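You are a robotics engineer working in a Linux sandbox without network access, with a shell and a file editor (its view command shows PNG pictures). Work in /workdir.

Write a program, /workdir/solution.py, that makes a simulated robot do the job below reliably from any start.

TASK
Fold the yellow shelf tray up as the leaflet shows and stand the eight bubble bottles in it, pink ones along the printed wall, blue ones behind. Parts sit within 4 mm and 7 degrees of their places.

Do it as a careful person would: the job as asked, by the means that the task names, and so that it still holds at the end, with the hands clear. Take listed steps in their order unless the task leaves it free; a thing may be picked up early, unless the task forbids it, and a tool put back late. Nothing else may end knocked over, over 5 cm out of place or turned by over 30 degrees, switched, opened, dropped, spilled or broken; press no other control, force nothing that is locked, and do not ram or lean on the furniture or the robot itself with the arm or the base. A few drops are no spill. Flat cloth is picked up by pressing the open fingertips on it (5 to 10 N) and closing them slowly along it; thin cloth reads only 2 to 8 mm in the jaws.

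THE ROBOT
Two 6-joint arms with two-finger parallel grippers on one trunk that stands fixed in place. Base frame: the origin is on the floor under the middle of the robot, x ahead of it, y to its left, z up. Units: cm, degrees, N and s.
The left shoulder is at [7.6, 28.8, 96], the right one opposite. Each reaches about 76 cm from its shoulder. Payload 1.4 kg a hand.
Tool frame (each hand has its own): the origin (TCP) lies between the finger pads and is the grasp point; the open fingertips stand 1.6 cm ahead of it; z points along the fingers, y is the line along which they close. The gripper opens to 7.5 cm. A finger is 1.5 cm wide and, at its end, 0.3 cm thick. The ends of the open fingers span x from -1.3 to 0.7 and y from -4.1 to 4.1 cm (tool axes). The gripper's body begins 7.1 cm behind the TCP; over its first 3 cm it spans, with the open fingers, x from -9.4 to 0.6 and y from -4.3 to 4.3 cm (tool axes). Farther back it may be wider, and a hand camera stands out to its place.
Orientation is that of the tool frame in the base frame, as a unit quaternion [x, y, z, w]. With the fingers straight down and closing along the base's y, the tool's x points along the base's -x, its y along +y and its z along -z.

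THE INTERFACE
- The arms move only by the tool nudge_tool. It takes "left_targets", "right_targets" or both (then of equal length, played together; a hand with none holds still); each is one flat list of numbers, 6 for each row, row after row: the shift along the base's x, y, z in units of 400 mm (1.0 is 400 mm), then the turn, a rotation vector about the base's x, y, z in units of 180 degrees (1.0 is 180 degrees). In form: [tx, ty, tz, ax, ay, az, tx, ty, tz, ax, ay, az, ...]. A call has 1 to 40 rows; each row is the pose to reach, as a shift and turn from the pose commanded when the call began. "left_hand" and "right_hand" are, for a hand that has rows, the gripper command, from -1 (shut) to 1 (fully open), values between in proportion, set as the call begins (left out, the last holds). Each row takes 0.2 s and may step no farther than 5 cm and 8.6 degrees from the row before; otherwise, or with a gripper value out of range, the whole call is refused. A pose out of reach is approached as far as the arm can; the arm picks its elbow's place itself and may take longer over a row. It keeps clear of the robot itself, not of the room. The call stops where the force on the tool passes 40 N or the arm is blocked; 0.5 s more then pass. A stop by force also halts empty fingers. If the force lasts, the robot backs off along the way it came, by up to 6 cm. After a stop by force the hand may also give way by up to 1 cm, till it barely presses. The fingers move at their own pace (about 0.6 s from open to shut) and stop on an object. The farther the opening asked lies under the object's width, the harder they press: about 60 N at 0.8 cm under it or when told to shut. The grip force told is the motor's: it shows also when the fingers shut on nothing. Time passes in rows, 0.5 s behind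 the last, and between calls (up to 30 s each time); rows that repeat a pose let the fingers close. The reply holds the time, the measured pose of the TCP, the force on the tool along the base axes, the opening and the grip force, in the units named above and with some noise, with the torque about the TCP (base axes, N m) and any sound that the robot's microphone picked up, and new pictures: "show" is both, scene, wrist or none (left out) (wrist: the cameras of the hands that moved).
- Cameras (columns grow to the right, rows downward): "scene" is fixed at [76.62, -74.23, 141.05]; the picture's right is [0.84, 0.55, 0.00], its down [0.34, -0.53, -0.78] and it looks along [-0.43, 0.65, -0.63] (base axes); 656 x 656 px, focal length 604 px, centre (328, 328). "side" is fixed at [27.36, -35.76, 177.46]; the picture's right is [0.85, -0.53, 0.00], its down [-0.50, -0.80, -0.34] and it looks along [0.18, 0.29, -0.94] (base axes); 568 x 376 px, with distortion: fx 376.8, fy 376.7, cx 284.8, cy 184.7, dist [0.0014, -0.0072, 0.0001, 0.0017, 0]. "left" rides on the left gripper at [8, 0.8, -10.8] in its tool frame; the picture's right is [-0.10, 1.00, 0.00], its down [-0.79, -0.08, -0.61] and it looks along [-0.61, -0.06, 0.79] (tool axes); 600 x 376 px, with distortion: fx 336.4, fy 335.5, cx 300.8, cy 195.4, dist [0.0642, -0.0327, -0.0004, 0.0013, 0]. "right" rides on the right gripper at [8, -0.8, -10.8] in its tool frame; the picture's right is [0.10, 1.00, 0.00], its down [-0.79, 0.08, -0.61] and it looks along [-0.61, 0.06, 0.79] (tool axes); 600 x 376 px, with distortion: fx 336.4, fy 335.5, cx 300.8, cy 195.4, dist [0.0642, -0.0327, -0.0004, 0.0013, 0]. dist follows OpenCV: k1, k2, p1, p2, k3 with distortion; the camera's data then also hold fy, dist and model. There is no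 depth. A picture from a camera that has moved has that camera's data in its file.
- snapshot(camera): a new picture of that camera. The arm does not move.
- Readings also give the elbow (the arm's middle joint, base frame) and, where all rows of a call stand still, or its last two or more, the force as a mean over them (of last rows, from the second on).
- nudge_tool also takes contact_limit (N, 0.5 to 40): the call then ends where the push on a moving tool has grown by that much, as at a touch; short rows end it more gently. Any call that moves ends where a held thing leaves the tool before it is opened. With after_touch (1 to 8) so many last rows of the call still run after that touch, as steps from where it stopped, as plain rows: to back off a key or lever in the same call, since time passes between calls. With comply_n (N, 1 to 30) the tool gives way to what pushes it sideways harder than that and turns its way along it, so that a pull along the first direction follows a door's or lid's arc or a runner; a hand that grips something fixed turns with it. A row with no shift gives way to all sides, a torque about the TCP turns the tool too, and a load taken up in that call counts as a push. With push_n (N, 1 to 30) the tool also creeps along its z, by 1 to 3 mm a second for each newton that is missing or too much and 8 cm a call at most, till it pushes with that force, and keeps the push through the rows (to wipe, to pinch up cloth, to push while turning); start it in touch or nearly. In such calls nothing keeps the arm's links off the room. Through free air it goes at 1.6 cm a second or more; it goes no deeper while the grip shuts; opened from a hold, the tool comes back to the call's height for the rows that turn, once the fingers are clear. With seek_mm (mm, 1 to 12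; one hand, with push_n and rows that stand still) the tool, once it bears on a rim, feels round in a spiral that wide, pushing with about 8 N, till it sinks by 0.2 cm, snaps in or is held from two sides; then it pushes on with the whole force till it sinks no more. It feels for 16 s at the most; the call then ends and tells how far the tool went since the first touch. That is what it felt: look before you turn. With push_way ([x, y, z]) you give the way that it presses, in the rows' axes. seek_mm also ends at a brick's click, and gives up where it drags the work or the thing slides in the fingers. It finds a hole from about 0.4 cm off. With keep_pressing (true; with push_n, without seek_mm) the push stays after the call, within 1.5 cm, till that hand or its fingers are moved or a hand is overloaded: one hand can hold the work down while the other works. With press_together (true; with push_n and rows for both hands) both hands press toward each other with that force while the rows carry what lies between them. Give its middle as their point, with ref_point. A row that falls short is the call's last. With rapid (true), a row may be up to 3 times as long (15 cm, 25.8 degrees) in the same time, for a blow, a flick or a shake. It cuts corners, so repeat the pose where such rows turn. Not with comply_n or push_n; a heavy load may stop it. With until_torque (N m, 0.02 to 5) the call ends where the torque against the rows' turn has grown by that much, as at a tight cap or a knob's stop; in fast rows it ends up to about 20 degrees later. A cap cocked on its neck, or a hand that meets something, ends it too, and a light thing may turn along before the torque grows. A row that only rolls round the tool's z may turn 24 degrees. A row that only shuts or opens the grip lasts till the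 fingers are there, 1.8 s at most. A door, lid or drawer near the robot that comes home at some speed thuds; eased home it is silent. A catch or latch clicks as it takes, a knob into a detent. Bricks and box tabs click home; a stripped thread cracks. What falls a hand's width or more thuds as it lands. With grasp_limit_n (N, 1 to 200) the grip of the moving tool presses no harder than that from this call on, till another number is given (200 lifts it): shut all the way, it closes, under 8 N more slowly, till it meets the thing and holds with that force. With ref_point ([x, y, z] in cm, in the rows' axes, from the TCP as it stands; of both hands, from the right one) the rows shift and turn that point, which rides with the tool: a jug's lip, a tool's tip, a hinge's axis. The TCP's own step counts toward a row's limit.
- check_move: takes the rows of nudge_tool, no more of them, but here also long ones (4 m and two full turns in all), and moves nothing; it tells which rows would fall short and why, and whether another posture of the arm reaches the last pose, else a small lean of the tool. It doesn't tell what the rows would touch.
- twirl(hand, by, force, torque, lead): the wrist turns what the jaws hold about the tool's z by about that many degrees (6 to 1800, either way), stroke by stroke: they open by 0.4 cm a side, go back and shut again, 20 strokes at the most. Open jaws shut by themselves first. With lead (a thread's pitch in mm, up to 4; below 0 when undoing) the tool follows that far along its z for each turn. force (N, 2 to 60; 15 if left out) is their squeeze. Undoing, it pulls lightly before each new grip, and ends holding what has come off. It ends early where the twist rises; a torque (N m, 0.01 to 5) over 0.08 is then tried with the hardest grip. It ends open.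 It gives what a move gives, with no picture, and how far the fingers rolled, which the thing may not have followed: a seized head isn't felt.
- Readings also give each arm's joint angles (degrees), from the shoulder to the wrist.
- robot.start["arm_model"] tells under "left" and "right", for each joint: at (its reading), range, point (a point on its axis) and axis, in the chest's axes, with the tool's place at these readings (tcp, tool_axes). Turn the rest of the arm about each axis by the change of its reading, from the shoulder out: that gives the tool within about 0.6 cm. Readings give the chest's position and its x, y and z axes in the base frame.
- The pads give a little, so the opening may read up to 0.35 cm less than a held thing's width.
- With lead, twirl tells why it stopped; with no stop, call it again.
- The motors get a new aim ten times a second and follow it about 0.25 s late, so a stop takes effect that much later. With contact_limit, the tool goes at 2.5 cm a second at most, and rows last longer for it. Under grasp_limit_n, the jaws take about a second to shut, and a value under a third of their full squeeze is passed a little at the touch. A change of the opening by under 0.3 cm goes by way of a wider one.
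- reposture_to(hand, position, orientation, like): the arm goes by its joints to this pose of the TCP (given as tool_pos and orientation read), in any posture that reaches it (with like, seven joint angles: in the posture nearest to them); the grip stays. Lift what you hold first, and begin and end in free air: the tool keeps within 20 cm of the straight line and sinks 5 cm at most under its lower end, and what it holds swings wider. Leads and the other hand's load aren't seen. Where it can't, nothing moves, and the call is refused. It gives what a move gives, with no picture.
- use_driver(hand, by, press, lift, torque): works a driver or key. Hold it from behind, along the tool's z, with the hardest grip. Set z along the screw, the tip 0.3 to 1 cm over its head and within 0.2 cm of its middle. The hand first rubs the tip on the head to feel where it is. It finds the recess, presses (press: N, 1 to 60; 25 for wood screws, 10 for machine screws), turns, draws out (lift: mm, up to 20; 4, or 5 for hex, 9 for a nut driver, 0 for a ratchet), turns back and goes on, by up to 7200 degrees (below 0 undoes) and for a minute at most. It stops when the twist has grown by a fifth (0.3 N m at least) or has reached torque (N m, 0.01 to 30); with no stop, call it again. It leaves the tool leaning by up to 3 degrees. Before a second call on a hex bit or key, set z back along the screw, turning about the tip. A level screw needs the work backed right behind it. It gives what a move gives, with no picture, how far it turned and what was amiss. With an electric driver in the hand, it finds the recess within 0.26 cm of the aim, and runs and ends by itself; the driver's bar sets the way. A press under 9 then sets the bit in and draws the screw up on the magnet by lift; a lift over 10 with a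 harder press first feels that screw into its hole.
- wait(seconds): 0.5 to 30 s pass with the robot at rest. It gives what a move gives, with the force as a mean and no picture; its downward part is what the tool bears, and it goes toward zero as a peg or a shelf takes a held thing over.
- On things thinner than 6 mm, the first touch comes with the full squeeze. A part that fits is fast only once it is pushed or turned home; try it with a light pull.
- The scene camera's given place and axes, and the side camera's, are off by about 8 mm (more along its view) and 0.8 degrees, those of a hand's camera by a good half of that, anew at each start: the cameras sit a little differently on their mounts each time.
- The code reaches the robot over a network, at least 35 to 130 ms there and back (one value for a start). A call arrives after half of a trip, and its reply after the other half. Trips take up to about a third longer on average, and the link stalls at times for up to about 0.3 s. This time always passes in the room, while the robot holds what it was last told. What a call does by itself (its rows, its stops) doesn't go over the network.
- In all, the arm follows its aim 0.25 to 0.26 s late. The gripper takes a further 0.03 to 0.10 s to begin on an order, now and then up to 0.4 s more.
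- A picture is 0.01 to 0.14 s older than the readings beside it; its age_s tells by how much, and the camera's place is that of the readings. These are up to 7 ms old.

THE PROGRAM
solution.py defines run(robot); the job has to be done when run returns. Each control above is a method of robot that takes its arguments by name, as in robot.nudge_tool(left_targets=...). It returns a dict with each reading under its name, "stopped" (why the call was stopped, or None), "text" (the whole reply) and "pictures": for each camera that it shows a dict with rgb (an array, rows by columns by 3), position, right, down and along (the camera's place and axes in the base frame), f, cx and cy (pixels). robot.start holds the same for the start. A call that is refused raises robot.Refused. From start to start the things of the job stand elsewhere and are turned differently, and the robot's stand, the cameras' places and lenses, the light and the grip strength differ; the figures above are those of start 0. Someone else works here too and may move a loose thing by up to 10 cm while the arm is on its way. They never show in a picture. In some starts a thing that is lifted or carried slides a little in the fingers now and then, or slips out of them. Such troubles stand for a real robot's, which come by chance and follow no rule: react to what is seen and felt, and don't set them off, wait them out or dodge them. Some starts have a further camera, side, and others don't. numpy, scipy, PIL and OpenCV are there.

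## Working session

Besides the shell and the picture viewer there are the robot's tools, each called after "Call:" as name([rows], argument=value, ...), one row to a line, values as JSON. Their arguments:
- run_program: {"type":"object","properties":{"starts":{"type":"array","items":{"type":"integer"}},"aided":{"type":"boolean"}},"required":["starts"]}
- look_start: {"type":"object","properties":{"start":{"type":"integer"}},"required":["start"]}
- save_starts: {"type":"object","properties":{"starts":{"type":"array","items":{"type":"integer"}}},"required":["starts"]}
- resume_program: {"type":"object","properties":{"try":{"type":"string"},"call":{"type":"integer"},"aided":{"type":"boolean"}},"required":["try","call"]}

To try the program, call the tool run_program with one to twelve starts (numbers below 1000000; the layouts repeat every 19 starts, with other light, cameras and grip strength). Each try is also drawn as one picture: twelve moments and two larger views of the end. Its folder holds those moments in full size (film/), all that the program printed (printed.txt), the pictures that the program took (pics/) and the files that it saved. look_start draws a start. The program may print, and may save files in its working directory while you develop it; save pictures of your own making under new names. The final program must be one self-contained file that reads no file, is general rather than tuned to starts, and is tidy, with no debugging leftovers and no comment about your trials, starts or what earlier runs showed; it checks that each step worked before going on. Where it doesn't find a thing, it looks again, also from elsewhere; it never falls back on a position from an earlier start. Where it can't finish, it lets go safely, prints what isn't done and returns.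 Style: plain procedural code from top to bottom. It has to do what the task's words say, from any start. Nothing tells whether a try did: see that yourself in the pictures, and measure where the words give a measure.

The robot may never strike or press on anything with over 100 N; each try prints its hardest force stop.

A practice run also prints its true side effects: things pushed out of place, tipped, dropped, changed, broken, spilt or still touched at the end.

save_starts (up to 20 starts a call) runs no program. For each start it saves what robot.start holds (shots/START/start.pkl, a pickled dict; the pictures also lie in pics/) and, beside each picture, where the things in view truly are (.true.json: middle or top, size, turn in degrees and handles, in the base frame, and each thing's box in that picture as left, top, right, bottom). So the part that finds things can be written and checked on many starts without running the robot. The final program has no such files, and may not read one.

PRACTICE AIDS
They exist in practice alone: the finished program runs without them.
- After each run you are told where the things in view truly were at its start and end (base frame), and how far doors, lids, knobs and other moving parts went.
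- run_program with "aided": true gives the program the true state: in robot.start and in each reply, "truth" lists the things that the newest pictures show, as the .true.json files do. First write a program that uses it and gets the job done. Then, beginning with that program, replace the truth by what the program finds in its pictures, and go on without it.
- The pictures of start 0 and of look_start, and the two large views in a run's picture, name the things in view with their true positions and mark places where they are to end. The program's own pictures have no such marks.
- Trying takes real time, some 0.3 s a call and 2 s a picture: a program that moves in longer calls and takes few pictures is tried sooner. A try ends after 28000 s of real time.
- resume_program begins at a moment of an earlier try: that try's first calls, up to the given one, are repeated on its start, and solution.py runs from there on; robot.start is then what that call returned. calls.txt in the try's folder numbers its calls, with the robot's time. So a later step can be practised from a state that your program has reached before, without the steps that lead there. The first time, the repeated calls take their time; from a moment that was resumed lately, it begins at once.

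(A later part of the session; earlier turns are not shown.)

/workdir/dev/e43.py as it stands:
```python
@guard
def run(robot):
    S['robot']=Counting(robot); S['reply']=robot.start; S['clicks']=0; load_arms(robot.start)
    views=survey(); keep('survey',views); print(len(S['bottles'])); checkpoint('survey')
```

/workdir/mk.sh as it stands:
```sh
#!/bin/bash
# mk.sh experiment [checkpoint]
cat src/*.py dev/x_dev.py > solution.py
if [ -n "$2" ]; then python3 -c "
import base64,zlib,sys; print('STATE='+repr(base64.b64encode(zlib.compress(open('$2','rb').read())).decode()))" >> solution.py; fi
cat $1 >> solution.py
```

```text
truly, at the start (base frame, cm): yellow shelf tray middle [46.4, 6.6, 74.1], turned -59.0 degrees; small bubble bottle middle [33.0, 31.6, 79.9], turned 6.0 degrees; small bubble bottle middle [31.6, -22.3, 79.9], turned -3.0 degrees; small bubble bottle middle [38.5, 44.4, 79.9], turned 45.0 degrees; small bubble bottle middle [39.1, -37.4, 79.9], turned 22.0 degrees; small bubble bottle middle [50.3, -22.1, 79.9], turned -1.0 degrees; small bubble bottle middle [55.3, 23.5, 79.9], turned 30.0 degrees; small bubble bottle middle [48.8, -37.5, 79.9], turned 111.0 degrees; small bubble bottle middle [46.1, 32.1, 79.9], turned -146.0 degrees; yellow shelf tray left wall top middle [38.1, 20.1, 74.1], turned to -0.0 degrees (shut 90.0, open 0.0); yellow shelf tray left outer wall middle [39.6, 17.7, 74.1], turned to 0.0 degrees (shut 90.0, open 0.0); yellow shelf tray left inner wall middle [36.7, 22.4, 74.1], turned to -0.0 degrees (shut 90.0, open 0.0); yellow shelf tray left front ear middle [33.2, 13.3, 74.1], turned to -0.0 degrees (shut 90.0, open 0.0); yellow shelf tray left back ear middle [46.4, 21.4, 74.1], turned to 0.0 degrees (shut 90.0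, open 0.0); yellow shelf tray front wall middle [39.6, 2.5, 74.1], turned to -0.0 degrees (shut 90.0, open 0.0); yellow shelf tray back wall middle [53.1, 10.7, 74.1], turned to -0.0 degrees (shut 90.0, open 0.0)
truly, at the end (base frame, cm): yellow shelf tray middle [46.4, 6.6, 74.1], turned -59.0 degrees; small bubble bottle middle [33.0, 31.6, 79.9], turned 6.0 degrees; small bubble bottle middle [31.6, -22.3, 79.9], turned -3.0 degrees; small bubble bottle middle [38.5, 44.4, 79.9], turned 45.0 degrees; small bubble bottle middle [39.1, -37.4, 79.9], turned 22.0 degrees; small bubble bottle middle [50.3, -22.1, 79.9], turned -1.0 degrees; small bubble bottle middle [55.3, 23.5, 79.9], turned 30.0 degrees; small bubble bottle middle [48.8, -37.5, 79.9], turned 111.0 degrees; small bubble bottle middle [46.1, 32.1, 79.9], turned -146.0 degrees; yellow shelf tray left inner wall middle [36.7, 22.4, 74.1], turned to -0.0 degrees (shut 90.0, open 0.0); yellow shelf tray left outer wall middle [39.6, 17.7, 74.1], turned to 0.0 degrees (shut 90.0, open 0.0); yellow shelf tray left front ear middle [33.2, 13.3, 74.1], turned to -0.0 degrees (shut 90.0, open 0.0); yellow shelf tray left back ear middle [46.4, 21.4, 74.1], turned to 0.0 degrees (shut 90.0, open 0.0); yellow shelf tray right front ear middle [46.3, -8.2, 74.1], turned to 0.0 degrees (shut 90.0, open 0.0); yellow shelf tray front wall middle [39.6, 2.5, 74.1], turned to -0.0 degrees (shut 90.0, open 0.0); yellow shelf tray back wall middle [53.1, 10.7, 74.1], turned to -0.0 degrees (shut 90.0, open 0.0)
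truly, parts that move: yellow shelf tray left wall top turns from 90 (shut) to 0 (open) degrees: -0 at the start, -0 to -0 on the way, -0 at the end; yellow shelf tray left outer wall turns from 90 (shut) to 0 (open) degrees: 0 at the start, 0 to 0 on the way, 0 at the end; yellow shelf tray left inner wall turns from 90 (shut) to 0 (open) degrees: -0 at the start, -0 to -0 on the way, -0 at the end; yellow shelf tray left front ear turns from 90 (shut) to 0 (open) degrees: -0 at the start, -0 to -0 on the way, -0 at the end; yellow shelf tray left back ear turns from 90 (shut) to 0 (open) degrees: 0 at the start, 0 to 0 on the way, 0 at the end; yellow shelf tray front wall turns from 90 (shut) to 0 (open) degrees: -0 at the start, -0 to -0 on the way, -0 at the end; yellow shelf tray back wall turns from 90 (shut) to 0 (open) degrees: -0 at the start, -0 to -0 on the way, -0 at the end; yellow shelf tray right front ear turns from 90 (shut) to 0 (open) degrees: 0 at the start, 0 to 0 on the way, 0 at the end
left [  7.37   0.48 -10.07] 48
right [  8.46  -1.03 -11.26] 48
[46.5  6.  31.5] 1.0283054113388062
[np.int64(122), np.int64(113), np.int64(110), np.int64(108), np.int64(197), np.int64(130), np.int64(113), np.int64(155)]
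rms 0.803266793352532 13 [45.81  7.73 32.5 ] [-1.07 -0.96  0.93  1.16  0.78 -2.35  1.04  0.82] [ 1.65 -0.13 -0.72 -0.66  0.4  -0.17  1.21  0.61]
8

checkpoint survey call 37

start 9: the program ran to its end; ended at 60 s after 37 calls; force stops 0; side effects: none; picture: runs/094_start9/film.png
truly, at the start (base frame, cm): yellow shelf tray middle [48.9, 0.3, 74.1], turned -76.0 degrees; small bubble bottle middle [35.4, 29.1, 79.9], turned -3.0 degrees; small bubble bottle middle [41.8, -23.0, 79.9], turned 3.0 degrees; small bubble bottle middle [38.8, 36.5, 79.9], turned 11.0 degrees; small bubble bottle middle [40.8, -36.7, 79.9], turned 61.0 degrees; small bubble bottle middle [62.1, -27.0, 79.9], turned -52.0 degrees; small bubble bottle middle [60.6, 34.0, 79.9], turned -2.0 degrees; small bubble bottle middle [47.8, -36.8, 79.9], turned -11.0 degrees; small bubble bottle middle [62.8, 43.2, 79.9], turned -23.0 degrees; lane divider middle [50.6, -80.9, 80.5], turned -90.0 degrees; lane divider middle [50.6, -83.6, 80.5], turned -90.0 degrees; lane divider middle [50.6, -86.3, 80.5], turned -90.0 degrees; divider holder middle [50.6, -85.0, 75.3], turned 0.0 degrees; yellow shelf tray left inner wall middle [44.3, 18.3, 74.1], turned to -0.0 degrees (shut 90.0, open 0.0); yellow shelf tray right front ear middle [44.6, -13.8, 74.1], turned to 0.0 degrees (shut 90.0, open 0.0); yellow shelf tray right inner wall middle [53.6, -17.6, 74.1], turned to -0.0 degrees (shut 90.0, open 0.0)
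truly, at the end (base frame, cm): yellow shelf tray middle [48.9, 0.3, 74.1], turned -76.0 degrees; small bubble bottle middle [35.4, 29.1, 79.9], turned -3.0 degrees; small bubble bottle middle [41.8, -23.0, 79.9], turned 3.0 degrees; small bubble bottle middle [38.8, 36.5, 79.9], turned 11.0 degrees; small bubble bottle middle [40.8, -36.7, 79.9], turned 61.0 degrees; small bubble bottle middle [62.1, -27.0, 79.9], turned -52.0 degrees; small bubble bottle middle [60.6, 34.0, 79.9], turned -2.0 degrees; small bubble bottle middle [47.8, -36.8, 79.9], turned -11.0 degrees; small bubble bottle middle [62.8, 43.2, 79.9], turned -23.0 degrees; yellow shelf tray left inner wall middle [44.3, 18.3, 74.1], turned to -0.0 degrees (shut 90.0, open 0.0); yellow shelf tray left wall top middle [45.0, 15.6, 74.1], turned to -0.0 degrees (shut 90.0, open 0.0); yellow shelf tray left front ear middle [38.3, 10.5, 74.1], turned to -0.0 degrees (shut 90.0, open 0.0); yellow shelf tray right front ear middle [44.6, -13.8, 74.1], turned to 0.0 degrees (shut 90.0, open 0.0); yellow shelf tray left outer wall middle [45.7, 12.9, 74.1], turned to 0.0 degrees (shut 90.0, open 0.0); yellow shelf tray right inner wall middle [53.6, -17.6, 74.1], turned to -0.0 degrees (shut 90.0, open 0.0); yellow shelf tray right wall top middle [52.9, -15.0, 74.1], turned to -0.0 degrees (shut 90.0, open 0.0)
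truly, parts that move: yellow shelf tray left inner wall turns from 90 (shut) to 0 (open) degrees: -0 at the start, -0 to -0 on the way, -0 at the end; yellow shelf tray right front ear turns from 90 (shut) to 0 (open) degrees: 0 at the start, 0 to 0 on the way, 0 at the end; yellow shelf tray right inner wall turns from 90 (shut) to 0 (open) degrees: -0 at the start, -0 to -0 on the way, -0 at the end; yellow shelf tray left wall top turns from 90 (shut) to 0 (open) degrees: -0 at the start, -0 to -0 on the way, -0 at the end; yellow shelf tray left front ear turns from 90 (shut) to 0 (open) degrees: -0 at the start, -0 to -0 on the way, -0 at the end; yellow shelf tray left outer wall turns from 90 (shut) to 0 (open) degrees: 0 at the start, 0 to 0 on the way, 0 at the end; yellow shelf tray right wall top turns from 90 (shut) to 0 (open) degrees: -0 at the start, -0 to -0 on the way, -0 at the end; yellow shelf tray front wall turns from 90 (shut) to 0 (open) degrees: -0 at the start, -0 to -0 on the way, -0 at the end
left [  8.57   0.79 -10.67] 48
right [  8.8   -0.56 -11.01] 48
[48.5  1.5 15. ] 0.9942201375961304
[np.int64(176), np.int64(122), np.int64(121), np.int64(135), np.int64(186), np.int64(124), np.int64(129), np.int64(154)]
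rms 0.8719040726847483 15 [48.44  0.11 14.13] [ 0.47 -1.08  0.66 -0.07  0.5  -0.16  1.1   0.74] [ 0.15 -0.41  0.18  1.28  1.97  2.87  1.28  0.53]
8

checkpoint survey call 37
```

```bash
cd /workdir; sed -i '/print(hand, S\[hand\]\["mount"\]/d; /print(S\["place"\], score)/d; /print(\[s\["agreeing"\]/d' src/d0_survey.py; ./mk.sh dev/e43.py; python3 -c "import solution"
```

```text
(no output)
```

Call:
run_program(starts=[10,11,12,13,14,15,16,17,18], aided=true)

```text
start 10: the program ran to its end; ended at 60 s after 37 calls; force stops 0; side effects: none; picture: runs/095_start10/film.png
truly, at the start (base frame, cm): yellow shelf tray middle [49.1, 4.1, 74.1], turned -86.0 degrees; small bubble bottle middle [36.8, 25.4, 79.9], turned 18.0 degrees; small bubble bottle middle [41.9, -31.2, 79.9], turned 53.0 degrees; small bubble bottle middle [38.8, 34.8, 79.9], turned 44.0 degrees; small bubble bottle middle [36.4, -41.8, 79.9], turned -65.0 degrees; small bubble bottle middle [52.5, -32.3, 79.9], turned -9.0 degrees; small bubble bottle middle [55.2, 22.7, 79.9], turned 23.0 degrees; small bubble bottle middle [56.1, -44.7, 79.9], turned -21.0 degrees; small bubble bottle middle [61.7, 42.1, 79.9], turned -4.0 degrees; yellow shelf tray left front ear middle [40.4, 16.1, 74.1], turned to -0.0 degrees (shut 90.0, open 0.0); yellow shelf tray left wall top middle [47.9, 19.9, 74.1], turned to -0.0 degrees (shut 90.0, open 0.0); yellow shelf tray left inner wall middle [47.7, 22.6, 74.1], turned to -0.0 degrees (shut 90.0, open 0.0); yellow shelf tray left outer wall middle [48.1, 17.1, 74.1], turned to 0.0 degrees (shut 90.0, open 0.0); yellow shelf tray front wall middle [41.2, 3.5, 74.1], turned to -0.0 degrees (shut 90.0, open 0.0); yellow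 shelf tray right front ear middle [42.3, -9.0, 74.1], turned to 0.0 degrees (shut 90.0, open 0.0); yellow shelf tray left back ear middle [55.9, 17.2, 74.1], turned to 0.0 degrees (shut 90.0, open 0.0)
truly, at the end (base frame, cm): yellow shelf tray middle [49.1, 4.1, 74.1], turned -86.0 degrees; small bubble bottle middle [36.8, 25.4, 79.9], turned 18.0 degrees; small bubble bottle middle [41.9, -31.2, 79.9], turned 53.0 degrees; small bubble bottle middle [38.8, 34.8, 79.9], turned 44.0 degrees; small bubble bottle middle [36.4, -41.8, 79.9], turned -65.0 degrees; small bubble bottle middle [52.5, -32.3, 79.9], turned -9.0 degrees; small bubble bottle middle [55.2, 22.7, 79.9], turned 23.0 degrees; small bubble bottle middle [56.1, -44.7, 79.9], turned -21.0 degrees; small bubble bottle middle [61.7, 42.1, 79.9], turned -4.0 degrees; yellow shelf tray left front ear middle [40.4, 16.1, 74.1], turned to -0.0 degrees (shut 90.0, open 0.0); yellow shelf tray left inner wall middle [47.7, 22.6, 74.1], turned to -0.0 degrees (shut 90.0, open 0.0); yellow shelf tray left wall top middle [47.9, 19.9, 74.1], turned to -0.0 degrees (shut 90.0, open 0.0); yellow shelf tray left outer wall middle [48.1, 17.1, 74.1], turned to 0.0 degrees (shut 90.0, open 0.0); yellow shelf tray right front ear middle [42.3, -9.0, 74.1], turned to 0.0 degrees (shut 90.0, open 0.0); yellow shelf tray right inner wall middle [50.5, -14.3, 74.1], turned to -0.0 degrees (shut 90.0, open 0.0); yellow shelf tray right wall top middle [50.3, -11.6, 74.1], turned to -0.0 degrees (shut 90.0, open 0.0)
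truly, parts that move: yellow shelf tray left front ear turns from 90 (shut) to 0 (open) degrees: -0 at the start, -0 to -0 on the way, -0 at the end; yellow shelf tray left wall top turns from 90 (shut) to 0 (open) degrees: -0 at the start, -0 to -0 on the way, -0 at the end; yellow shelf tray left inner wall turns from 90 (shut) to 0 (open) degrees: -0 at the start, -0 to -0 on the way, -0 at the end; yellow shelf tray left outer wall turns from 90 (shut) to 0 (open) degrees: 0 at the start, 0 to 0 on the way, 0 at the end; yellow shelf tray front wall turns from 90 (shut) to 0 (open) degrees: -0 at the start, -0 to -0 on the way, -0 at the end; yellow shelf tray right front ear turns from 90 (shut) to 0 (open) degrees: 0 at the start, 0 to 0 on the way, 0 at the end; yellow shelf tray left back ear turns from 90 (shut) to 0 (open) degrees: 0 at the start, 0 to 0 on the way, 0 at the end; yellow shelf tray right inner wall turns from 90 (shut) to 0 (open) degrees: -0 at the start, -0 to -0 on the way, -0 at the end
rms 0.981788281253487 14 [48.31  4.2   3.91] [ 0.82 -1.11  0.83  0.17  1.42 -4.67  1.25  0.81] [-0.84 -0.17 -0.24  2.16 -2.32 -0.92  1.15  0.83]
8

checkpoint survey call 37

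start 11: the program ran to its end; ended at 63 s after 37 calls; force stops 0; side effects: none; picture: runs/095_start11/film.png
truly, at the start (base frame, cm): yellow shelf tray middle [43.7, -1.5, 74.1], turned -105.0 degrees; small bubble bottle middle [32.7, 19.4, 79.9], turned 21.0 degrees; small bubble bottle middle [32.0, -34.3, 79.9], turned -4.0 degrees; small bubble bottle middle [31.1, 29.7, 79.9], turned 30.0 degrees; small bubble bottle middle [37.9, -46.6, 79.9], turned 53.0 degrees; small bubble bottle middle [57.1, -29.0, 79.9], turned -21.0 degrees; small bubble bottle middle [41.6, 21.9, 79.9], turned 159.0 degrees; small bubble bottle middle [57.2, -39.9, 79.9], turned -14.0 degrees; small bubble bottle middle [44.8, 28.5, 79.9], turned 1.0 degrees; yellow shelf tray right inner wall middle [39.0, -19.4, 74.1], turned to -0.0 degrees (shut 90.0, open 0.0); yellow shelf tray right wall top middle [39.7, -16.8, 74.1], turned to -0.0 degrees (shut 90.0, open 0.0); yellow shelf tray right front ear middle [33.0, -11.7, 74.1], turned to 0.0 degrees (shut 90.0, open 0.0); yellow shelf tray right outer wall middle [40.4, -14.1, 74.1], turned to 0.0 degrees (shut 90.0, open 0.0); yellow shelf tray front wall middle [36.1, 0.5, 74.1], turned to -0.0 degrees (shut 90.0, open 0.0); yellow shelf tray left front ear middle [39.4, 12.6, 74.1], turned to -0.0 degrees (shut 90.0, open 0.0); yellow shelf tray right back ear middle [48.1, -15.6, 74.1], turned to -0.0 degrees (shut 90.0, open 0.0)
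truly, at the end (base frame, cm): yellow shelf tray middle [43.7, -1.5, 74.1], turned -105.0 degrees; small bubble bottle middle [32.7, 19.4, 79.9], turned 21.0 degrees; small bubble bottle middle [32.0, -34.3, 79.9], turned -4.0 degrees; small bubble bottle middle [31.1, 29.7, 79.9], turned 30.0 degrees; small bubble bottle middle [37.9, -46.6, 79.9], turned 53.0 degrees; small bubble bottle middle [57.1, -29.0, 79.9], turned -21.0 degrees; small bubble bottle middle [41.6, 21.9, 79.9], turned 159.0 degrees; small bubble bottle middle [57.2, -39.9, 79.9], turned -14.0 degrees; small bubble bottle middle [44.8, 28.5, 79.9], turned 1.0 degrees; yellow shelf tray right inner wall middle [39.0, -19.4, 74.1], turned to -0.0 degrees (shut 90.0, open 0.0); yellow shelf tray right wall top middle [39.7, -16.8, 74.1], turned to -0.0 degrees (shut 90.0, open 0.0); yellow shelf tray right front ear middle [33.0, -11.7, 74.1], turned to 0.0 degrees (shut 90.0, open 0.0); yellow shelf tray right outer wall middle [40.4, -14.1, 74.1], turned to 0.0 degrees (shut 90.0, open 0.0); yellow shelf tray left front ear middle [39.4, 12.6, 74.1], turned to -0.0 degrees (shut 90.0, open 0.0); yellow shelf tray right back ear middle [48.1, -15.6, 74.1], turned to -0.0 degrees (shut 90.0, open 0.0); yellow shelf tray left inner wall middle [48.4, 16.4, 74.1], turned to -0.0 degrees (shut 90.0, open 0.0)
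truly, parts that move: yellow shelf tray right inner wall turns from 90 (shut) to 0 (open) degrees: -0 at the start, -0 to -0 on the way, -0 at the end; yellow shelf tray right wall top turns from 90 (shut) to 0 (open) degrees: -0 at the start, -0 to -0 on the way, -0 at the end; yellow shelf tray right front ear turns from 90 (shut) to 0 (open) degrees: 0 at the start, 0 to 0 on the way, 0 at the end; yellow shelf tray right outer wall turns from 90 (shut) to 0 (open) degrees: 0 at the start, 0 to 0 on the way, 0 at the end; yellow shelf tray front wall turns from 90 (shut) to 0 (open) degrees: -0 at the start, -0 to -0 on the way, -0 at the end; yellow shelf tray left front ear turns from 90 (shut) to 0 (open) degrees: -0 at the start, -0 to -0 on the way, -0 at the end; yellow shelf tray right back ear turns from 90 (shut) to 0 (open) degrees: -0 at the start, -0 to -0 on the way, -0 at the end; yellow shelf tray left inner wall turns from 90 (shut) to 0 (open) degrees: -0 at the start, -0 to -0 on the way, -0 at the end
rms 0.6351949439895483 13 [ 43.31  -1.98 -15.44] [-0.05 -0.41  0.05 -0.2  -2.32 -2.19  1.34  0.66] [-0.52 -0.73  0.58  1.35  1.33  4.8   1.42  0.86]
8

checkpoint survey call 37

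start 12: the program ran to its end; ended at 60 s after 37 calls; force stops 0; side effects: none; picture: runs/095_start12/film.png
truly, at the start (base frame, cm): yellow shelf tray middle [41.3, 5.9, 74.1], turned -96.0 degrees; small bubble bottle middle [30.9, 36.8, 79.9], turned -14.0 degrees; small bubble bottle middle [32.9, -22.4, 79.9], turned -9.0 degrees; small bubble bottle middle [32.3, 43.9, 79.9], turned 5.0 degrees; small bubble bottle middle [36.4, -37.4, 79.9], turned 78.0 degrees; small bubble bottle middle [43.8, -26.0, 79.9], turned 88.0 degrees; small bubble bottle middle [38.5, 32.4, 79.9], turned 24.0 degrees; small bubble bottle middle [57.7, -31.5, 79.9], turned -5.0 degrees; small bubble bottle middle [56.7, 45.2, 79.9], turned 160.0 degrees; yellow shelf tray left front ear middle [35.0, 19.3, 74.1], turned to -0.0 degrees (shut 90.0, open 0.0); yellow shelf tray right front ear middle [32.2, -5.7, 74.1], turned to 0.0 degrees (shut 90.0, open 0.0); yellow shelf tray right inner wall middle [39.2, -12.5, 74.1], turned to -0.0 degrees (shut 90.0, open 0.0); yellow shelf tray right wall top middle [39.5, -9.8, 74.1], turned to -0.0 degrees (shut 90.0, open 0.0); yellow shelf tray left outer wall middle [42.8, 18.9, 74.1], turned to 0.0 degrees (shut 90.0, open 0.0); yellow shelf tray left wall top middle [43.1, 21.6, 74.1], turned to -0.0 degrees (shut 90.0, open 0.0); yellow shelf tray right outer wall middle [39.8, -7.0, 74.1], turned to 0.0 degrees (shut 90.0, open 0.0)
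truly, at the end (base frame, cm): yellow shelf tray middle [41.3, 5.9, 74.1], turned -96.0 degrees; small bubble bottle middle [30.9, 36.8, 79.9], turned -14.0 degrees; small bubble bottle middle [32.9, -22.4, 79.9], turned -9.0 degrees; small bubble bottle middle [32.3, 43.9, 79.9], turned 5.0 degrees; small bubble bottle middle [36.4, -37.4, 79.9], turned 78.0 degrees; small bubble bottle middle [43.8, -26.0, 79.9], turned 88.0 degrees; small bubble bottle middle [38.5, 32.4, 79.9], turned 24.0 degrees; small bubble bottle middle [57.7, -31.5, 79.9], turned -5.0 degrees; small bubble bottle middle [56.7, 45.2, 79.9], turned 160.0 degrees; yellow shelf tray left front ear middle [35.0, 19.3, 74.1], turned to -0.0 degrees (shut 90.0, open 0.0); yellow shelf tray left inner wall middle [43.4, 24.3, 74.1], turned to -0.0 degrees (shut 90.0, open 0.0); yellow shelf tray left wall top middle [43.1, 21.6, 74.1], turned to -0.0 degrees (shut 90.0, open 0.0); yellow shelf tray left outer wall middle [42.8, 18.9, 74.1], turned to 0.0 degrees (shut 90.0, open 0.0); yellow shelf tray right inner wall middle [39.2, -12.5, 74.1], turned to -0.0 degrees (shut 90.0, open 0.0); yellow shelf tray right wall top middle [39.5, -9.8, 74.1], turned to -0.0 degrees (shut 90.0, open 0.0); yellow shelf tray left back ear middle [50.4, 17.5, 74.1], turned to 0.0 degrees (shut 90.0, open 0.0)
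truly, parts that move: yellow shelf tray left front ear turns from 90 (shut) to 0 (open) degrees: -0 at the start, -0 to -0 on the way, -0 at the end; yellow shelf tray right front ear turns from 90 (shut) to 0 (open) degrees: 0 at the start, 0 to 0 on the way, 0 at the end; yellow shelf tray right inner wall turns from 90 (shut) to 0 (open) degrees: -0 at the start, -0 to -0 on the way, -0 at the end; yellow shelf tray right wall top turns from 90 (shut) to 0 (open) degrees: -0 at the start, -0 to -0 on the way, -0 at the end; yellow shelf tray left outer wall turns from 90 (shut) to 0 (open) degrees: 0 at the start, 0 to 0 on the way, 0 at the end; yellow shelf tray left wall top turns from 90 (shut) to 0 (open) degrees: -0 at the start, -0 to -0 on the way, -0 at the end; yellow shelf tray right outer wall turns from 90 (shut) to 0 (open) degrees: 0 at the start, 0 to 0 on the way, 0 at the end; yellow shelf tray left inner wall turns from 90 (shut) to 0 (open) degrees: -0 at the start, -0 to -0 on the way, -0 at the end
rms 0.8559217282650616 15 [40.79  7.04 -4.79] [-0.96 -0.77  0.89  1.49  1.53 -1.51  0.89  0.82] [ 1.39 -0.85  0.33 -2.12 -1.09 -0.38  1.17  0.76]
8

checkpoint survey call 37

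start 13: the program ran to its end; ended at 62 s after 37 calls; force stops 0; side effects: none; picture: runs/095_start13/film.png
truly, at the start (base frame, cm): yellow shelf tray middle [36.8, 2.6, 74.1], turned -97.0 degrees; small bubble bottle middle [22.1, 28.5, 79.9], turned 174.0 degrees; small bubble bottle middle [23.3, -21.9, 79.9], turned 23.0 degrees; small bubble bottle middle [25.0, 42.1, 79.9], turned 6.0 degrees; small bubble bottle middle [24.1, -30.9, 79.9], turned 80.0 degrees; small bubble bottle middle [39.7, -32.1, 79.9], turned 12.0 degrees; small bubble bottle middle [44.0, 31.3, 79.9], turned 16.0 degrees; small bubble bottle middle [30.8, -37.1, 79.9], turned 7.0 degrees; small bubble bottle middle [30.7, 27.5, 79.9], turned 150.0 degrees; yellow shelf tray right inner wall middle [34.6, -15.8, 74.1], turned to -0.0 degrees (shut 90.0, open 0.0); yellow shelf tray right wall top middle [34.9, -13.1, 74.1], turned to -0.0 degrees (shut 90.0, open 0.0); yellow shelf tray right back ear middle [43.0, -10.8, 74.1], turned to -0.0 degrees (shut 90.0, open 0.0); yellow shelf tray right outer wall middle [35.2, -10.3, 74.1], turned to 0.0 degrees (shut 90.0, open 0.0); yellow shelf tray right front ear middle [27.6, -9.0, 74.1], turned to 0.0 degrees (shut 90.0, open 0.0); yellow shelf tray left front ear middle [30.6, 16.0, 74.1], turned to -0.0 degrees (shut 90.0, open 0.0); yellow shelf tray left outer wall middle [38.4, 15.5, 74.1], turned to 0.0 degrees (shut 90.0, open 0.0)
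truly, at the end (base frame, cm): yellow shelf tray middle [36.8, 2.6, 74.1], turned -97.0 degrees; small bubble bottle middle [22.1, 28.5, 79.9], turned 174.0 degrees; small bubble bottle middle [23.3, -21.9, 79.9], turned 23.0 degrees; small bubble bottle middle [25.0, 42.1, 79.9], turned 6.0 degrees; small bubble bottle middle [24.1, -30.9, 79.9], turned 80.0 degrees; small bubble bottle middle [39.7, -32.1, 79.9], turned 12.0 degrees; small bubble bottle middle [44.0, 31.3, 79.9], turned 16.0 degrees; small bubble bottle middle [30.8, -37.1, 79.9], turned 7.0 degrees; small bubble bottle middle [30.7, 27.5, 79.9], turned 150.0 degrees; yellow shelf tray left inner wall middle [39.0, 21.0, 74.1], turned to -0.0 degrees (shut 90.0, open 0.0); yellow shelf tray left front ear middle [30.6, 16.0, 74.1], turned to -0.0 degrees (shut 90.0, open 0.0); yellow shelf tray left wall top middle [38.7, 18.2, 74.1], turned to -0.0 degrees (shut 90.0, open 0.0); yellow shelf tray left outer wall middle [38.4, 15.5, 74.1], turned to 0.0 degrees (shut 90.0, open 0.0); yellow shelf tray right inner wall middle [34.6, -15.8, 74.1], turned to -0.0 degrees (shut 90.0, open 0.0); yellow shelf tray right wall top middle [34.9, -13.1, 74.1], turned to -0.0 degrees (shut 90.0, open 0.0); yellow shelf tray right outer wall middle [35.2, -10.3, 74.1], turned to 0.0 degrees (shut 90.0, open 0.0)
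truly, parts that move: yellow shelf tray right inner wall turns from 90 (shut) to 0 (open) degrees: -0 at the start, -0 to -0 on the way, -0 at the end; yellow shelf tray right wall top turns from 90 (shut) to 0 (open) degrees: -0 at the start, -0 to -0 on the way, -0 at the end; yellow shelf tray right back ear turns from 90 (shut) to 0 (open) degrees: -0 at the start, -0 to -0 on the way, -0 at the end; yellow shelf tray right outer wall turns from 90 (shut) to 0 (open) degrees: 0 at the start, 0 to 0 on the way, 0 at the end; yellow shelf tray right front ear turns from 90 (shut) to 0 (open) degrees: 0 at the start, 0 to 0 on the way, 0 at the end; yellow shelf tray left front ear turns from 90 (shut) to 0 (open) degrees: -0 at the start, -0 to -0 on the way, -0 at the end; yellow shelf tray left outer wall turns from 90 (shut) to 0 (open) degrees: 0 at the start, 0 to 0 on the way, 0 at the end; yellow shelf tray left inner wall turns from 90 (shut) to 0 (open) degrees: -0 at the start, -0 to -0 on the way, -0 at the end
rms 1.5665115715269293 13 [35.79  4.6  -3.03] [-3.15 -0.73  1.37  5.1   1.23  0.22  1.34  0.85] [ 3.58 -1.02  0.55 -3.58 -0.61  0.02  1.5   1.07]
8

checkpoint survey call 37

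start 14: the program ran to its end; ended at 60 s after 37 calls; force stops 0; side effects: none; picture: runs/095_start14/film.png
truly, at the start (base frame, cm): yellow shelf tray middle [36.7, 7.4, 74.1], turned -78.0 degrees; small bubble bottle middle [33.3, 34.7, 79.9], turned 3.0 degrees; small bubble bottle middle [26.6, -20.0, 79.9], turned 32.0 degrees; small bubble bottle middle [27.5, 41.5, 79.9], turned 152.0 degrees; small bubble bottle middle [31.0, -33.0, 79.9], turned 67.0 degrees; small bubble bottle middle [34.7, -21.2, 79.9], turned -70.0 degrees; small bubble bottle middle [51.7, 29.9, 79.9], turned 14.0 degrees; small bubble bottle middle [49.3, -18.3, 79.9], turned -18.0 degrees; small bubble bottle middle [53.3, 49.0, 79.9], turned 21.0 degrees; yellow shelf tray right front ear middle [31.8, -6.5, 74.1], turned to 0.0 degrees (shut 90.0, open 0.0); yellow shelf tray right inner wall middle [40.7, -10.7, 74.1], turned to -0.0 degrees (shut 90.0, open 0.0); yellow shelf tray right wall top middle [40.1, -8.0, 74.1], turned to -0.0 degrees (shut 90.0, open 0.0); yellow shelf tray right outer wall middle [39.5, -5.3, 74.1], turned to 0.0 degrees (shut 90.0, open 0.0); yellow shelf tray front wall middle [29.0, 5.7, 74.1], turned to -0.0 degrees (shut 90.0, open 0.0); yellow shelf tray right back ear middle [47.0, -3.2, 74.1], turned to -0.0 degrees (shut 90.0, open 0.0); yellow shelf tray back wall middle [44.4, 9.1, 74.1], turned to -0.0 degrees (shut 90.0, open 0.0)
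truly, at the end (base frame, cm): yellow shelf tray middle [36.7, 7.4, 74.1], turned -78.0 degrees; small bubble bottle middle [33.3, 34.7, 79.9], turned 3.0 degrees; small bubble bottle middle [26.6, -20.0, 79.9], turned 32.0 degrees; small bubble bottle middle [27.5, 41.5, 79.9], turned 152.0 degrees; small bubble bottle middle [31.0, -33.0, 79.9], turned 67.0 degrees; small bubble bottle middle [34.7, -21.2, 79.9], turned -70.0 degrees; small bubble bottle middle [51.7, 29.9, 79.9], turned 14.0 degrees; small bubble bottle middle [49.3, -18.3, 79.9], turned -18.0 degrees; small bubble bottle middle [53.3, 49.0, 79.9], turned 21.0 degrees; yellow shelf tray left inner wall middle [32.7, 25.5, 74.1], turned to -0.0 degrees (shut 90.0, open 0.0); yellow shelf tray left wall top middle [33.3, 22.8, 74.1], turned to -0.0 degrees (shut 90.0, open 0.0); yellow shelf tray left outer wall middle [33.9, 20.1, 74.1], turned to 0.0 degrees (shut 90.0, open 0.0); yellow shelf tray left front ear middle [26.4, 18.0, 74.1], turned to -0.0 degrees (shut 90.0, open 0.0); yellow shelf tray left back ear middle [41.6, 21.4, 74.1], turned to 0.0 degrees (shut 90.0, open 0.0); yellow shelf tray right inner wall middle [40.7, -10.7, 74.1], turned to -0.0 degrees (shut 90.0, open 0.0); yellow shelf tray right front ear middle [31.8, -6.5, 74.1], turned to 0.0 degrees (shut 90.0, open 0.0)
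truly, parts that move: yellow shelf tray right front ear turns from 90 (shut) to 0 (open) degrees: 0 at the start, 0 to 0 on the way, 0 at the end; yellow shelf tray right inner wall turns from 90 (shut) to 0 (open) degrees: -0 at the start, -0 to -0 on the way, -0 at the end; yellow shelf tray right wall top turns from 90 (shut) to 0 (open) degrees: -0 at the start, -0 to -0 on the way, -0 at the end; yellow shelf tray right outer wall turns from 90 (shut) to 0 (open) degrees: 0 at the start, 0 to 0 on the way, 0 at the end; yellow shelf tray front wall turns from 90 (shut) to 0 (open) degrees: -0 at the start, -0 to -0 on the way, -0 at the end; yellow shelf tray right back ear turns from 90 (shut) to 0 (open) degrees: -0 at the start, -0 to -0 on the way, -0 at the end; yellow shelf tray back wall turns from 90 (shut) to 0 (open) degrees: -0 at the start, -0 to -0 on the way, -0 at the end; yellow shelf tray left inner wall turns from 90 (shut) to 0 (open) degrees: -0 at the start, -0 to -0 on the way, -0 at the end
rms 0.9135505378765929 14 [36.63  6.4  10.34] [ 1.73 -1.41  0.66 -2.37 -0.47  0.42  1.33  0.99] [-2.55  0.07  0.26  2.83 -0.93  0.37  2.04  1.07]
8

checkpoint survey call 37

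start 15: the program ran to its end; ended at 61 s after 37 calls; force stops 0; side effects: none; picture: runs/095_start15/film.png
truly, at the start (base frame, cm): yellow shelf tray middle [50.7, -2.4, 74.1], turned -97.0 degrees; small bubble bottle middle [35.7, 20.1, 79.9], turned -3.0 degrees; small bubble bottle middle [36.6, -32.6, 79.9], turned 19.0 degrees; small bubble bottle middle [40.0, 32.3, 79.9], turned 72.0 degrees; small bubble bottle middle [36.7, -45.6, 79.9], turned -94.0 degrees; small bubble bottle middle [53.4, -32.4, 79.9], turned -51.0 degrees; small bubble bottle middle [53.1, 24.0, 79.9], turned -92.0 degrees; small bubble bottle middle [53.3, -42.9, 79.9], turned 21.0 degrees; small bubble bottle middle [62.8, 25.9, 79.9], turned 76.0 degrees; yellow shelf tray left front ear middle [44.5, 11.0, 74.1], turned to -0.0 degrees (shut 90.0, open 0.0); yellow shelf tray left inner wall middle [52.9, 16.0, 74.1], turned to -0.0 degrees (shut 90.0, open 0.0); lane divider middle [50.6, -91.0, 80.5], turned -90.0 degrees; yellow shelf tray right inner wall middle [48.6, -20.8, 74.1], turned to -0.0 degrees (shut 90.0, open 0.0)
truly, at the end (base frame, cm): yellow shelf tray middle [50.7, -2.4, 74.1], turned -97.0 degrees; small bubble bottle middle [35.7, 20.1, 79.9], turned -3.0 degrees; small bubble bottle middle [36.6, -32.6, 79.9], turned 19.0 degrees; small bubble bottle middle [40.0, 32.3, 79.9], turned 72.0 degrees; small bubble bottle middle [36.7, -45.6, 79.9], turned -94.0 degrees; small bubble bottle middle [53.4, -32.4, 79.9], turned -51.0 degrees; small bubble bottle middle [53.1, 24.0, 79.9], turned -92.0 degrees; small bubble bottle middle [53.3, -42.9, 79.9], turned 21.0 degrees; small bubble bottle middle [62.8, 25.9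, 79.9], turned 76.0 degrees; yellow shelf tray right inner wall middle [48.6, -20.8, 74.1], turned to -0.0 degrees (shut 90.0, open 0.0); yellow shelf tray right front ear middle [41.6, -14.0, 74.1], turned to 0.0 degrees (shut 90.0, open 0.0); yellow shelf tray right wall top middle [48.9, -18.1, 74.1], turned to -0.0 degrees (shut 90.0, open 0.0); yellow shelf tray left front ear middle [44.5, 11.0, 74.1], turned to -0.0 degrees (shut 90.0, open 0.0); yellow shelf tray right outer wall middle [49.2, -15.3, 74.1], turned to 0.0 degrees (shut 90.0, open 0.0); yellow shelf tray left inner wall middle [52.9, 16.0, 74.1], turned to -0.0 degrees (shut 90.0, open 0.0); yellow shelf tray left wall top middle [52.5, 13.3, 74.1], turned to -0.0 degrees (shut 90.0, open 0.0)
truly, parts that move: yellow shelf tray left front ear turns from 90 (shut) to 0 (open) degrees: -0 at the start, -0 to -0 on the way, -0 at the end; yellow shelf tray left inner wall turns from 90 (shut) to 0 (open) degrees: -0 at the start, -0 to -0 on the way, -0 at the end; yellow shelf tray right inner wall turns from 90 (shut) to 0 (open) degrees: -0 at the start, -0 to -0 on the way, -0 at the end; yellow shelf tray right front ear turns from 90 (shut) to 0 (open) degrees: 0 at the start, 0 to 0 on the way, 0 at the end; yellow shelf tray right wall top turns from 90 (shut) to 0 (open) degrees: -0 at the start, -0 to -0 on the way, -0 at the end; yellow shelf tray right outer wall turns from 90 (shut) to 0 (open) degrees: 0 at the start, 0 to 0 on the way, 0 at the end; yellow shelf tray left wall top turns from 90 (shut) to 0 (open) degrees: -0 at the start, -0 to -0 on the way, -0 at the end; yellow shelf tray front wall turns from 90 (shut) to 0 (open) degrees: -0 at the start, -0 to -0 on the way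, -0 at the end
rms 0.8249906548277713 16 [50.34 -2.09 -6.27] [-1.38 -0.55  0.11  1.24 -2.09 -0.93  1.32  0.79] [ 0.88 -1.32  0.92 -0.62  1.75  4.58  1.3   0.81]
8

checkpoint survey call 37

start 16: the program ran to its end; ended at 64 s after 37 calls; force stops 0; side effects: none; picture: runs/095_start16/film.png
truly, at the start (base frame, cm): yellow shelf tray middle [36.7, -2.9, 74.1], turned -114.0 degrees; small bubble bottle middle [30.9, 24.4, 79.9], turned 30.0 degrees; small bubble bottle middle [32.6, -31.3, 79.9], turned 12.0 degrees; small bubble bottle middle [32.9, 38.2, 79.9], turned 30.0 degrees; small bubble bottle middle [32.3, -44.1, 79.9], turned 22.0 degrees; small bubble bottle middle [44.0, -29.8, 79.9], turned -2.0 degrees; small bubble bottle middle [47.7, 17.5, 79.9], turned 2.0 degrees; small bubble bottle middle [40.3, -44.4, 79.9], turned 46.0 degrees; small bubble bottle middle [38.6, 30.6, 79.9], turned 65.0 degrees; yellow shelf tray left front ear middle [34.8, 11.7, 74.1], turned to -0.0 degrees (shut 90.0, open 0.0); yellow shelf tray front wall middle [29.5, 0.3, 74.1], turned to -0.0 degrees (shut 90.0, open 0.0); yellow shelf tray left outer wall middle [42.1, 8.9, 74.2], turned to 0.0 degrees (shut 90.0, open 0.0); yellow shelf tray left wall top middle [43.2, 11.4, 74.2], turned to -0.0 degrees (shut 90.0, open 0.0); yellow shelf tray right inner wall middle [29.1, -19.8, 74.1], turned to -0.0 degrees (shut 90.0, open 0.0); yellow shelf tray right wall top middle [30.2, -17.3, 74.1], turned to -0.0 degrees (shut 90.0, open 0.0); yellow shelf tray left inner wall middle [44.4, 13.9, 74.1], turned to -0.0 degrees (shut 90.0, open 0.0)
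truly, at the end (base frame, cm): yellow shelf tray middle [36.7, -2.9, 74.1], turned -114.0 degrees; small bubble bottle middle [30.9, 24.4, 79.9], turned 30.0 degrees; small bubble bottle middle [32.6, -31.3, 79.9], turned 12.0 degrees; small bubble bottle middle [32.9, 38.2, 79.9], turned 30.0 degrees; small bubble bottle middle [32.3, -44.1, 79.9], turned 22.0 degrees; small bubble bottle middle [44.0, -29.8, 79.9], turned -2.0 degrees; small bubble bottle middle [47.7, 17.5, 79.9], turned 2.0 degrees; small bubble bottle middle [40.3, -44.4, 79.9], turned 46.0 degrees; small bubble bottle middle [38.6, 30.6, 79.9], turned 65.0 degrees; yellow shelf tray right inner wall middle [29.1, -19.8, 74.1], turned to -0.0 degrees (shut 90.0, open 0.0); yellow shelf tray right wall top middle [30.2, -17.3, 74.1], turned to -0.0 degrees (shut 90.0, open 0.0); yellow shelf tray right back ear middle [38.7, -17.6, 74.1], turned to 0.0 degrees (shut 90.0, open 0.0); yellow shelf tray right outer wall middle [31.4, -14.8, 74.1], turned to 0.0 degrees (shut 90.0, open 0.0); yellow shelf tray left front ear middle [34.8, 11.7, 74.1], turned to -0.0 degrees (shut 90.0, open 0.0); yellow shelf tray right front ear middle [24.5, -11.2, 74.1], turned to 0.0 degrees (shut 90.0, open 0.0); yellow shelf tray left inner wall middle [44.4, 13.9, 74.1], turned to -0.0 degrees (shut 90.0, open 0.0)
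truly, parts that move: yellow shelf tray left front ear turns from 90 (shut) to 0 (open) degrees: -0 at the start, -0 to -0 on the way, -0 at the end; yellow shelf tray front wall turns from 90 (shut) to 0 (open) degrees: -0 at the start, -0 to -0 on the way, -0 at the end; yellow shelf tray left outer wall turns from 90 (shut) to 0 (open) degrees: 0 at the start, 0 to 0 on the way, 0 at the end; yellow shelf tray left wall top turns from 90 (shut) to 0 (open) degrees: -0 at the start, -0 to -0 on the way, -0 at the end; yellow shelf tray right inner wall turns from 90 (shut) to 0 (open) degrees: -0 at the start, -0 to -0 on the way, -0 at the end; yellow shelf tray right wall top turns from 90 (shut) to 0 (open) degrees: -0 at the start, -0 to -0 on the way, -0 at the end; yellow shelf tray left inner wall turns from 90 (shut) to 0 (open) degrees: -0 at the start, -0 to -0 on the way, -0 at the end; yellow shelf tray right outer wall turns from 90 (shut) to 0 (open) degrees: 0 at the start, 0 to 0 on the way, 0 at the end
rms 0.8018971341863372 13 [ 37.26  -2.97 -23.85] [-0.22 -0.61  0.26 -1.38 -0.28  1.58  1.3   0.79] [ 0.47 -1.17  0.79 -2.96  0.52  0.37  1.3   1.  ]
8

checkpoint survey call 37

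start 17: the program ran to its end; ended at 62 s after 37 calls; force stops 0; side effects: none; picture: runs/095_start17/film.png
truly, at the start (base frame, cm): yellow shelf tray middle [51.9, -10.3, 74.1], turned -89.0 degrees; small bubble bottle middle [42.8, 19.6, 79.9], turned 73.0 degrees; small bubble bottle middle [41.8, -38.3, 79.9], turned 18.0 degrees; small bubble bottle middle [37.8, 31.7, 79.9], turned 5.0 degrees; small bubble bottle middle [46.4, -52.6, 79.9], turned 73.0 degrees; small bubble bottle middle [49.1, -38.1, 79.9], turned -24.0 degrees; small bubble bottle middle [60.8, 14.3, 79.9], turned -23.0 degrees; small bubble bottle middle [62.7, -47.3, 79.9], turned 112.0 degrees; small bubble bottle middle [44.7, 26.9, 79.9], turned 32.0 degrees; yellow shelf tray left front ear middle [43.9, 2.1, 74.1], turned to -0.0 degrees (shut 90.0, open 0.0); yellow shelf tray left inner wall middle [51.5, 8.2, 74.1], turned to -0.0 degrees (shut 90.0, open 0.0); yellow shelf tray left wall top middle [51.6, 5.5, 74.1], turned to -0.0 degrees (shut 90.0, open 0.0); yellow shelf tray left outer wall middle [51.6, 2.7, 74.1], turned to 0.0 degrees (shut 90.0, open 0.0); yellow shelf tray front wall middle [43.9, -10.4, 74.1], turned to -0.0 degrees (shut 90.0, open 0.0); yellow shelf tray left back ear middle [59.4, 2.4, 74.1], turned to 0.0 degrees (shut 90.0, open 0.0); yellow shelf tray back wall middle [59.8, -10.1, 74.1], turned to -0.0 degrees (shut 90.0, open 0.0)
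truly, at the end (base frame, cm): yellow shelf tray middle [51.9, -10.3, 74.1], turned -89.0 degrees; small bubble bottle middle [42.8, 19.6, 79.9], turned 73.0 degrees; small bubble bottle middle [41.8, -38.3, 79.9], turned 18.0 degrees; small bubble bottle middle [37.8, 31.7, 79.9], turned 5.0 degrees; small bubble bottle middle [46.4, -52.6, 79.9], turned 73.0 degrees; small bubble bottle middle [49.1, -38.1, 79.9], turned -24.0 degrees; small bubble bottle middle [60.8, 14.3, 79.9], turned -23.0 degrees; small bubble bottle middle [62.7, -47.3, 79.9], turned 112.0 degrees; small bubble bottle middle [44.7, 26.9, 79.9], turned 32.0 degrees; yellow shelf tray right front ear middle [44.3, -23.0, 74.1], turned to 0.0 degrees (shut 90.0, open 0.0); yellow shelf tray right inner wall middle [52.2, -28.8, 74.1], turned to -0.0 degrees (shut 90.0, open 0.0); yellow shelf tray right wall top middle [52.1, -26.1, 74.1], turned to -0.0 degrees (shut 90.0, open 0.0); yellow shelf tray right outer wall middle [52.1, -23.3, 74.1], turned to 0.0 degrees (shut 90.0, open 0.0); yellow shelf tray front wall middle [43.9, -10.4, 74.1], turned to -0.0 degrees (shut 90.0, open 0.0); yellow shelf tray right back ear middle [59.8, -22.7, 74.1], turned to -0.0 degrees (shut 90.0, open 0.0); yellow shelf tray left inner wall middle [51.5, 8.2, 74.1], turned to -0.0 degrees (shut 90.0, open 0.0)
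truly, parts that move: yellow shelf tray left front ear turns from 90 (shut) to 0 (open) degrees: -0 at the start, -0 to -0 on the way, -0 at the end; yellow shelf tray left inner wall turns from 90 (shut) to 0 (open) degrees: -0 at the start, -0 to -0 on the way, -0 at the end; yellow shelf tray left wall top turns from 90 (shut) to 0 (open) degrees: -0 at the start, -0 to -0 on the way, -0 at the end; yellow shelf tray left outer wall turns from 90 (shut) to 0 (open) degrees: 0 at the start, 0 to 0 on the way, 0 at the end; yellow shelf tray front wall turns from 90 (shut) to 0 (open) degrees: -0 at the start, -0 to -0 on the way, -0 at the end; yellow shelf tray left back ear turns from 90 (shut) to 0 (open) degrees: 0 at the start, 0 to 0 on the way, 0 at the end; yellow shelf tray back wall turns from 90 (shut) to 0 (open) degrees: -0 at the start, -0 to -0 on the way, -0 at the end; yellow shelf tray right front ear turns from 90 (shut) to 0 (open) degrees: 0 at the start, 0 to 0 on the way, 0 at the end
rms 0.780190617205734 14 [ 51.49 -10.34   0.71] [-0.12 -0.05 -0.82  0.69 -0.96 -4.01  1.19  0.77] [-0.33 -0.95  0.52  0.03 -0.72  0.24  1.15  0.67]
8

checkpoint survey call 37

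start 18: the program ran to its end; ended at 60 s after 37 calls; force stops 0; side effects: none; picture: runs/095_start18/film.png
truly, at the start (base frame, cm): yellow shelf tray middle [37.7, -10.1, 74.1], turned -69.0 degrees; small bubble bottle middle [37.6, 20.0, 79.9], turned -171.0 degrees; small bubble bottle middle [35.7, -40.1, 79.9], turned 20.0 degrees; small bubble bottle middle [33.1, 29.6, 79.9], turned 43.0 degrees; small bubble bottle middle [32.1, -52.9, 79.9], turned 39.0 degrees; small bubble bottle middle [57.5, -33.6, 79.9], turned 7.0 degrees; small bubble bottle middle [50.0, 17.3, 79.9], turned -33.0 degrees; small bubble bottle middle [43.8, -41.3, 79.9], turned 14.0 degrees; small bubble bottle middle [48.4, 30.6, 79.9], turned 125.0 degrees; yellow shelf tray right front ear middle [35.0, -24.6, 74.1], turned to 0.0 degrees (shut 90.0, open 0.0); yellow shelf tray right outer wall middle [42.4, -22.2, 74.1], turned to 0.0 degrees (shut 90.0, open 0.0); yellow shelf tray front wall middle [30.4, -12.9, 74.1], turned to -0.0 degrees (shut 90.0, open 0.0); yellow shelf tray right wall top middle [43.5, -24.8, 74.1], turned to -0.0 degrees (shut 90.0, open 0.0); yellow shelf tray right inner wall middle [44.4, -27.3, 74.1], turned to -0.0 degrees (shut 90.0, open 0.0); yellow shelf tray right back ear middle [49.5, -19.0, 74.1], turned to -0.0 degrees (shut 90.0, open 0.0); yellow shelf tray back wall middle [45.1, -7.2, 74.1], turned to -0.0 degrees (shut 90.0, open 0.0)
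truly, at the end (base frame, cm): yellow shelf tray middle [37.7, -10.1, 74.1], turned -69.0 degrees; small bubble bottle middle [37.6, 20.0, 79.9], turned -171.0 degrees; small bubble bottle middle [35.7, -40.1, 79.9], turned 20.0 degrees; small bubble bottle middle [33.1, 29.6, 79.9], turned 43.0 degrees; small bubble bottle middle [32.1, -52.9, 79.9], turned 39.0 degrees; small bubble bottle middle [57.5, -33.6, 79.9], turned 7.0 degrees; small bubble bottle middle [50.0, 17.3, 79.9], turned -33.0 degrees; small bubble bottle middle [43.8, -41.3, 79.9], turned 14.0 degrees; small bubble bottle middle [48.4, 30.6, 79.9], turned 125.0 degrees; yellow shelf tray right front ear middle [35.0, -24.6, 74.1], turned to 0.0 degrees (shut 90.0, open 0.0); yellow shelf tray right inner wall middle [44.4, -27.3, 74.1], turned to -0.0 degrees (shut 90.0, open 0.0); yellow shelf tray right wall top middle [43.5, -24.8, 74.1], turned to -0.0 degrees (shut 90.0, open 0.0); yellow shelf tray right outer wall middle [42.4, -22.2, 74.1], turned to 0.0 degrees (shut 90.0, open 0.0); yellow shelf tray front wall middle [30.4, -12.9, 74.1], turned to -0.0 degrees (shut 90.0, open 0.0); yellow shelf tray right back ear middle [49.5, -19.0, 74.1], turned to -0.0 degrees (shut 90.0, open 0.0); yellow shelf tray left inner wall middle [31.1, 7.2, 74.1], turned to -0.0 degrees (shut 90.0, open 0.0)
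truly, parts that move: yellow shelf tray right front ear turns from 90 (shut) to 0 (open) degrees: 0 at the start, 0 to 0 on the way, 0 at the end; yellow shelf tray right outer wall turns from 90 (shut) to 0 (open) degrees: 0 at the start, 0 to 0 on the way, 0 at the end; yellow shelf tray front wall turns from 90 (shut) to 0 (open) degrees: -0 at the start, -0 to -0 on the way, -0 at the end; yellow shelf tray right wall top turns from 90 (shut) to 0 (open) degrees: -0 at the start, -0 to -0 on the way, -0 at the end; yellow shelf tray right inner wall turns from 90 (shut) to 0 (open) degrees: -0 at the start, -0 to -0 on the way, -0 at the end; yellow shelf tray right back ear turns from 90 (shut) to 0 (open) degrees: -0 at the start, -0 to -0 on the way, -0 at the end; yellow shelf tray back wall turns from 90 (shut) to 0 (open) degrees: -0 at the start, -0 to -0 on the way, -0 at the end; yellow shelf tray left inner wall turns from 90 (shut) to 0 (open) degrees: -0 at the start, -0 to -0 on the way, -0 at the end
rms 0.7908083794314487 14 [ 37.57 -11.18  19.28] [ 0.94 -0.75  0.43 -3.36 -1.69  0.27  1.61  0.9 ] [-1.29 -0.95  0.6   1.05  1.68  2.74  1.24  0.8 ]
8

checkpoint survey call 37
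```

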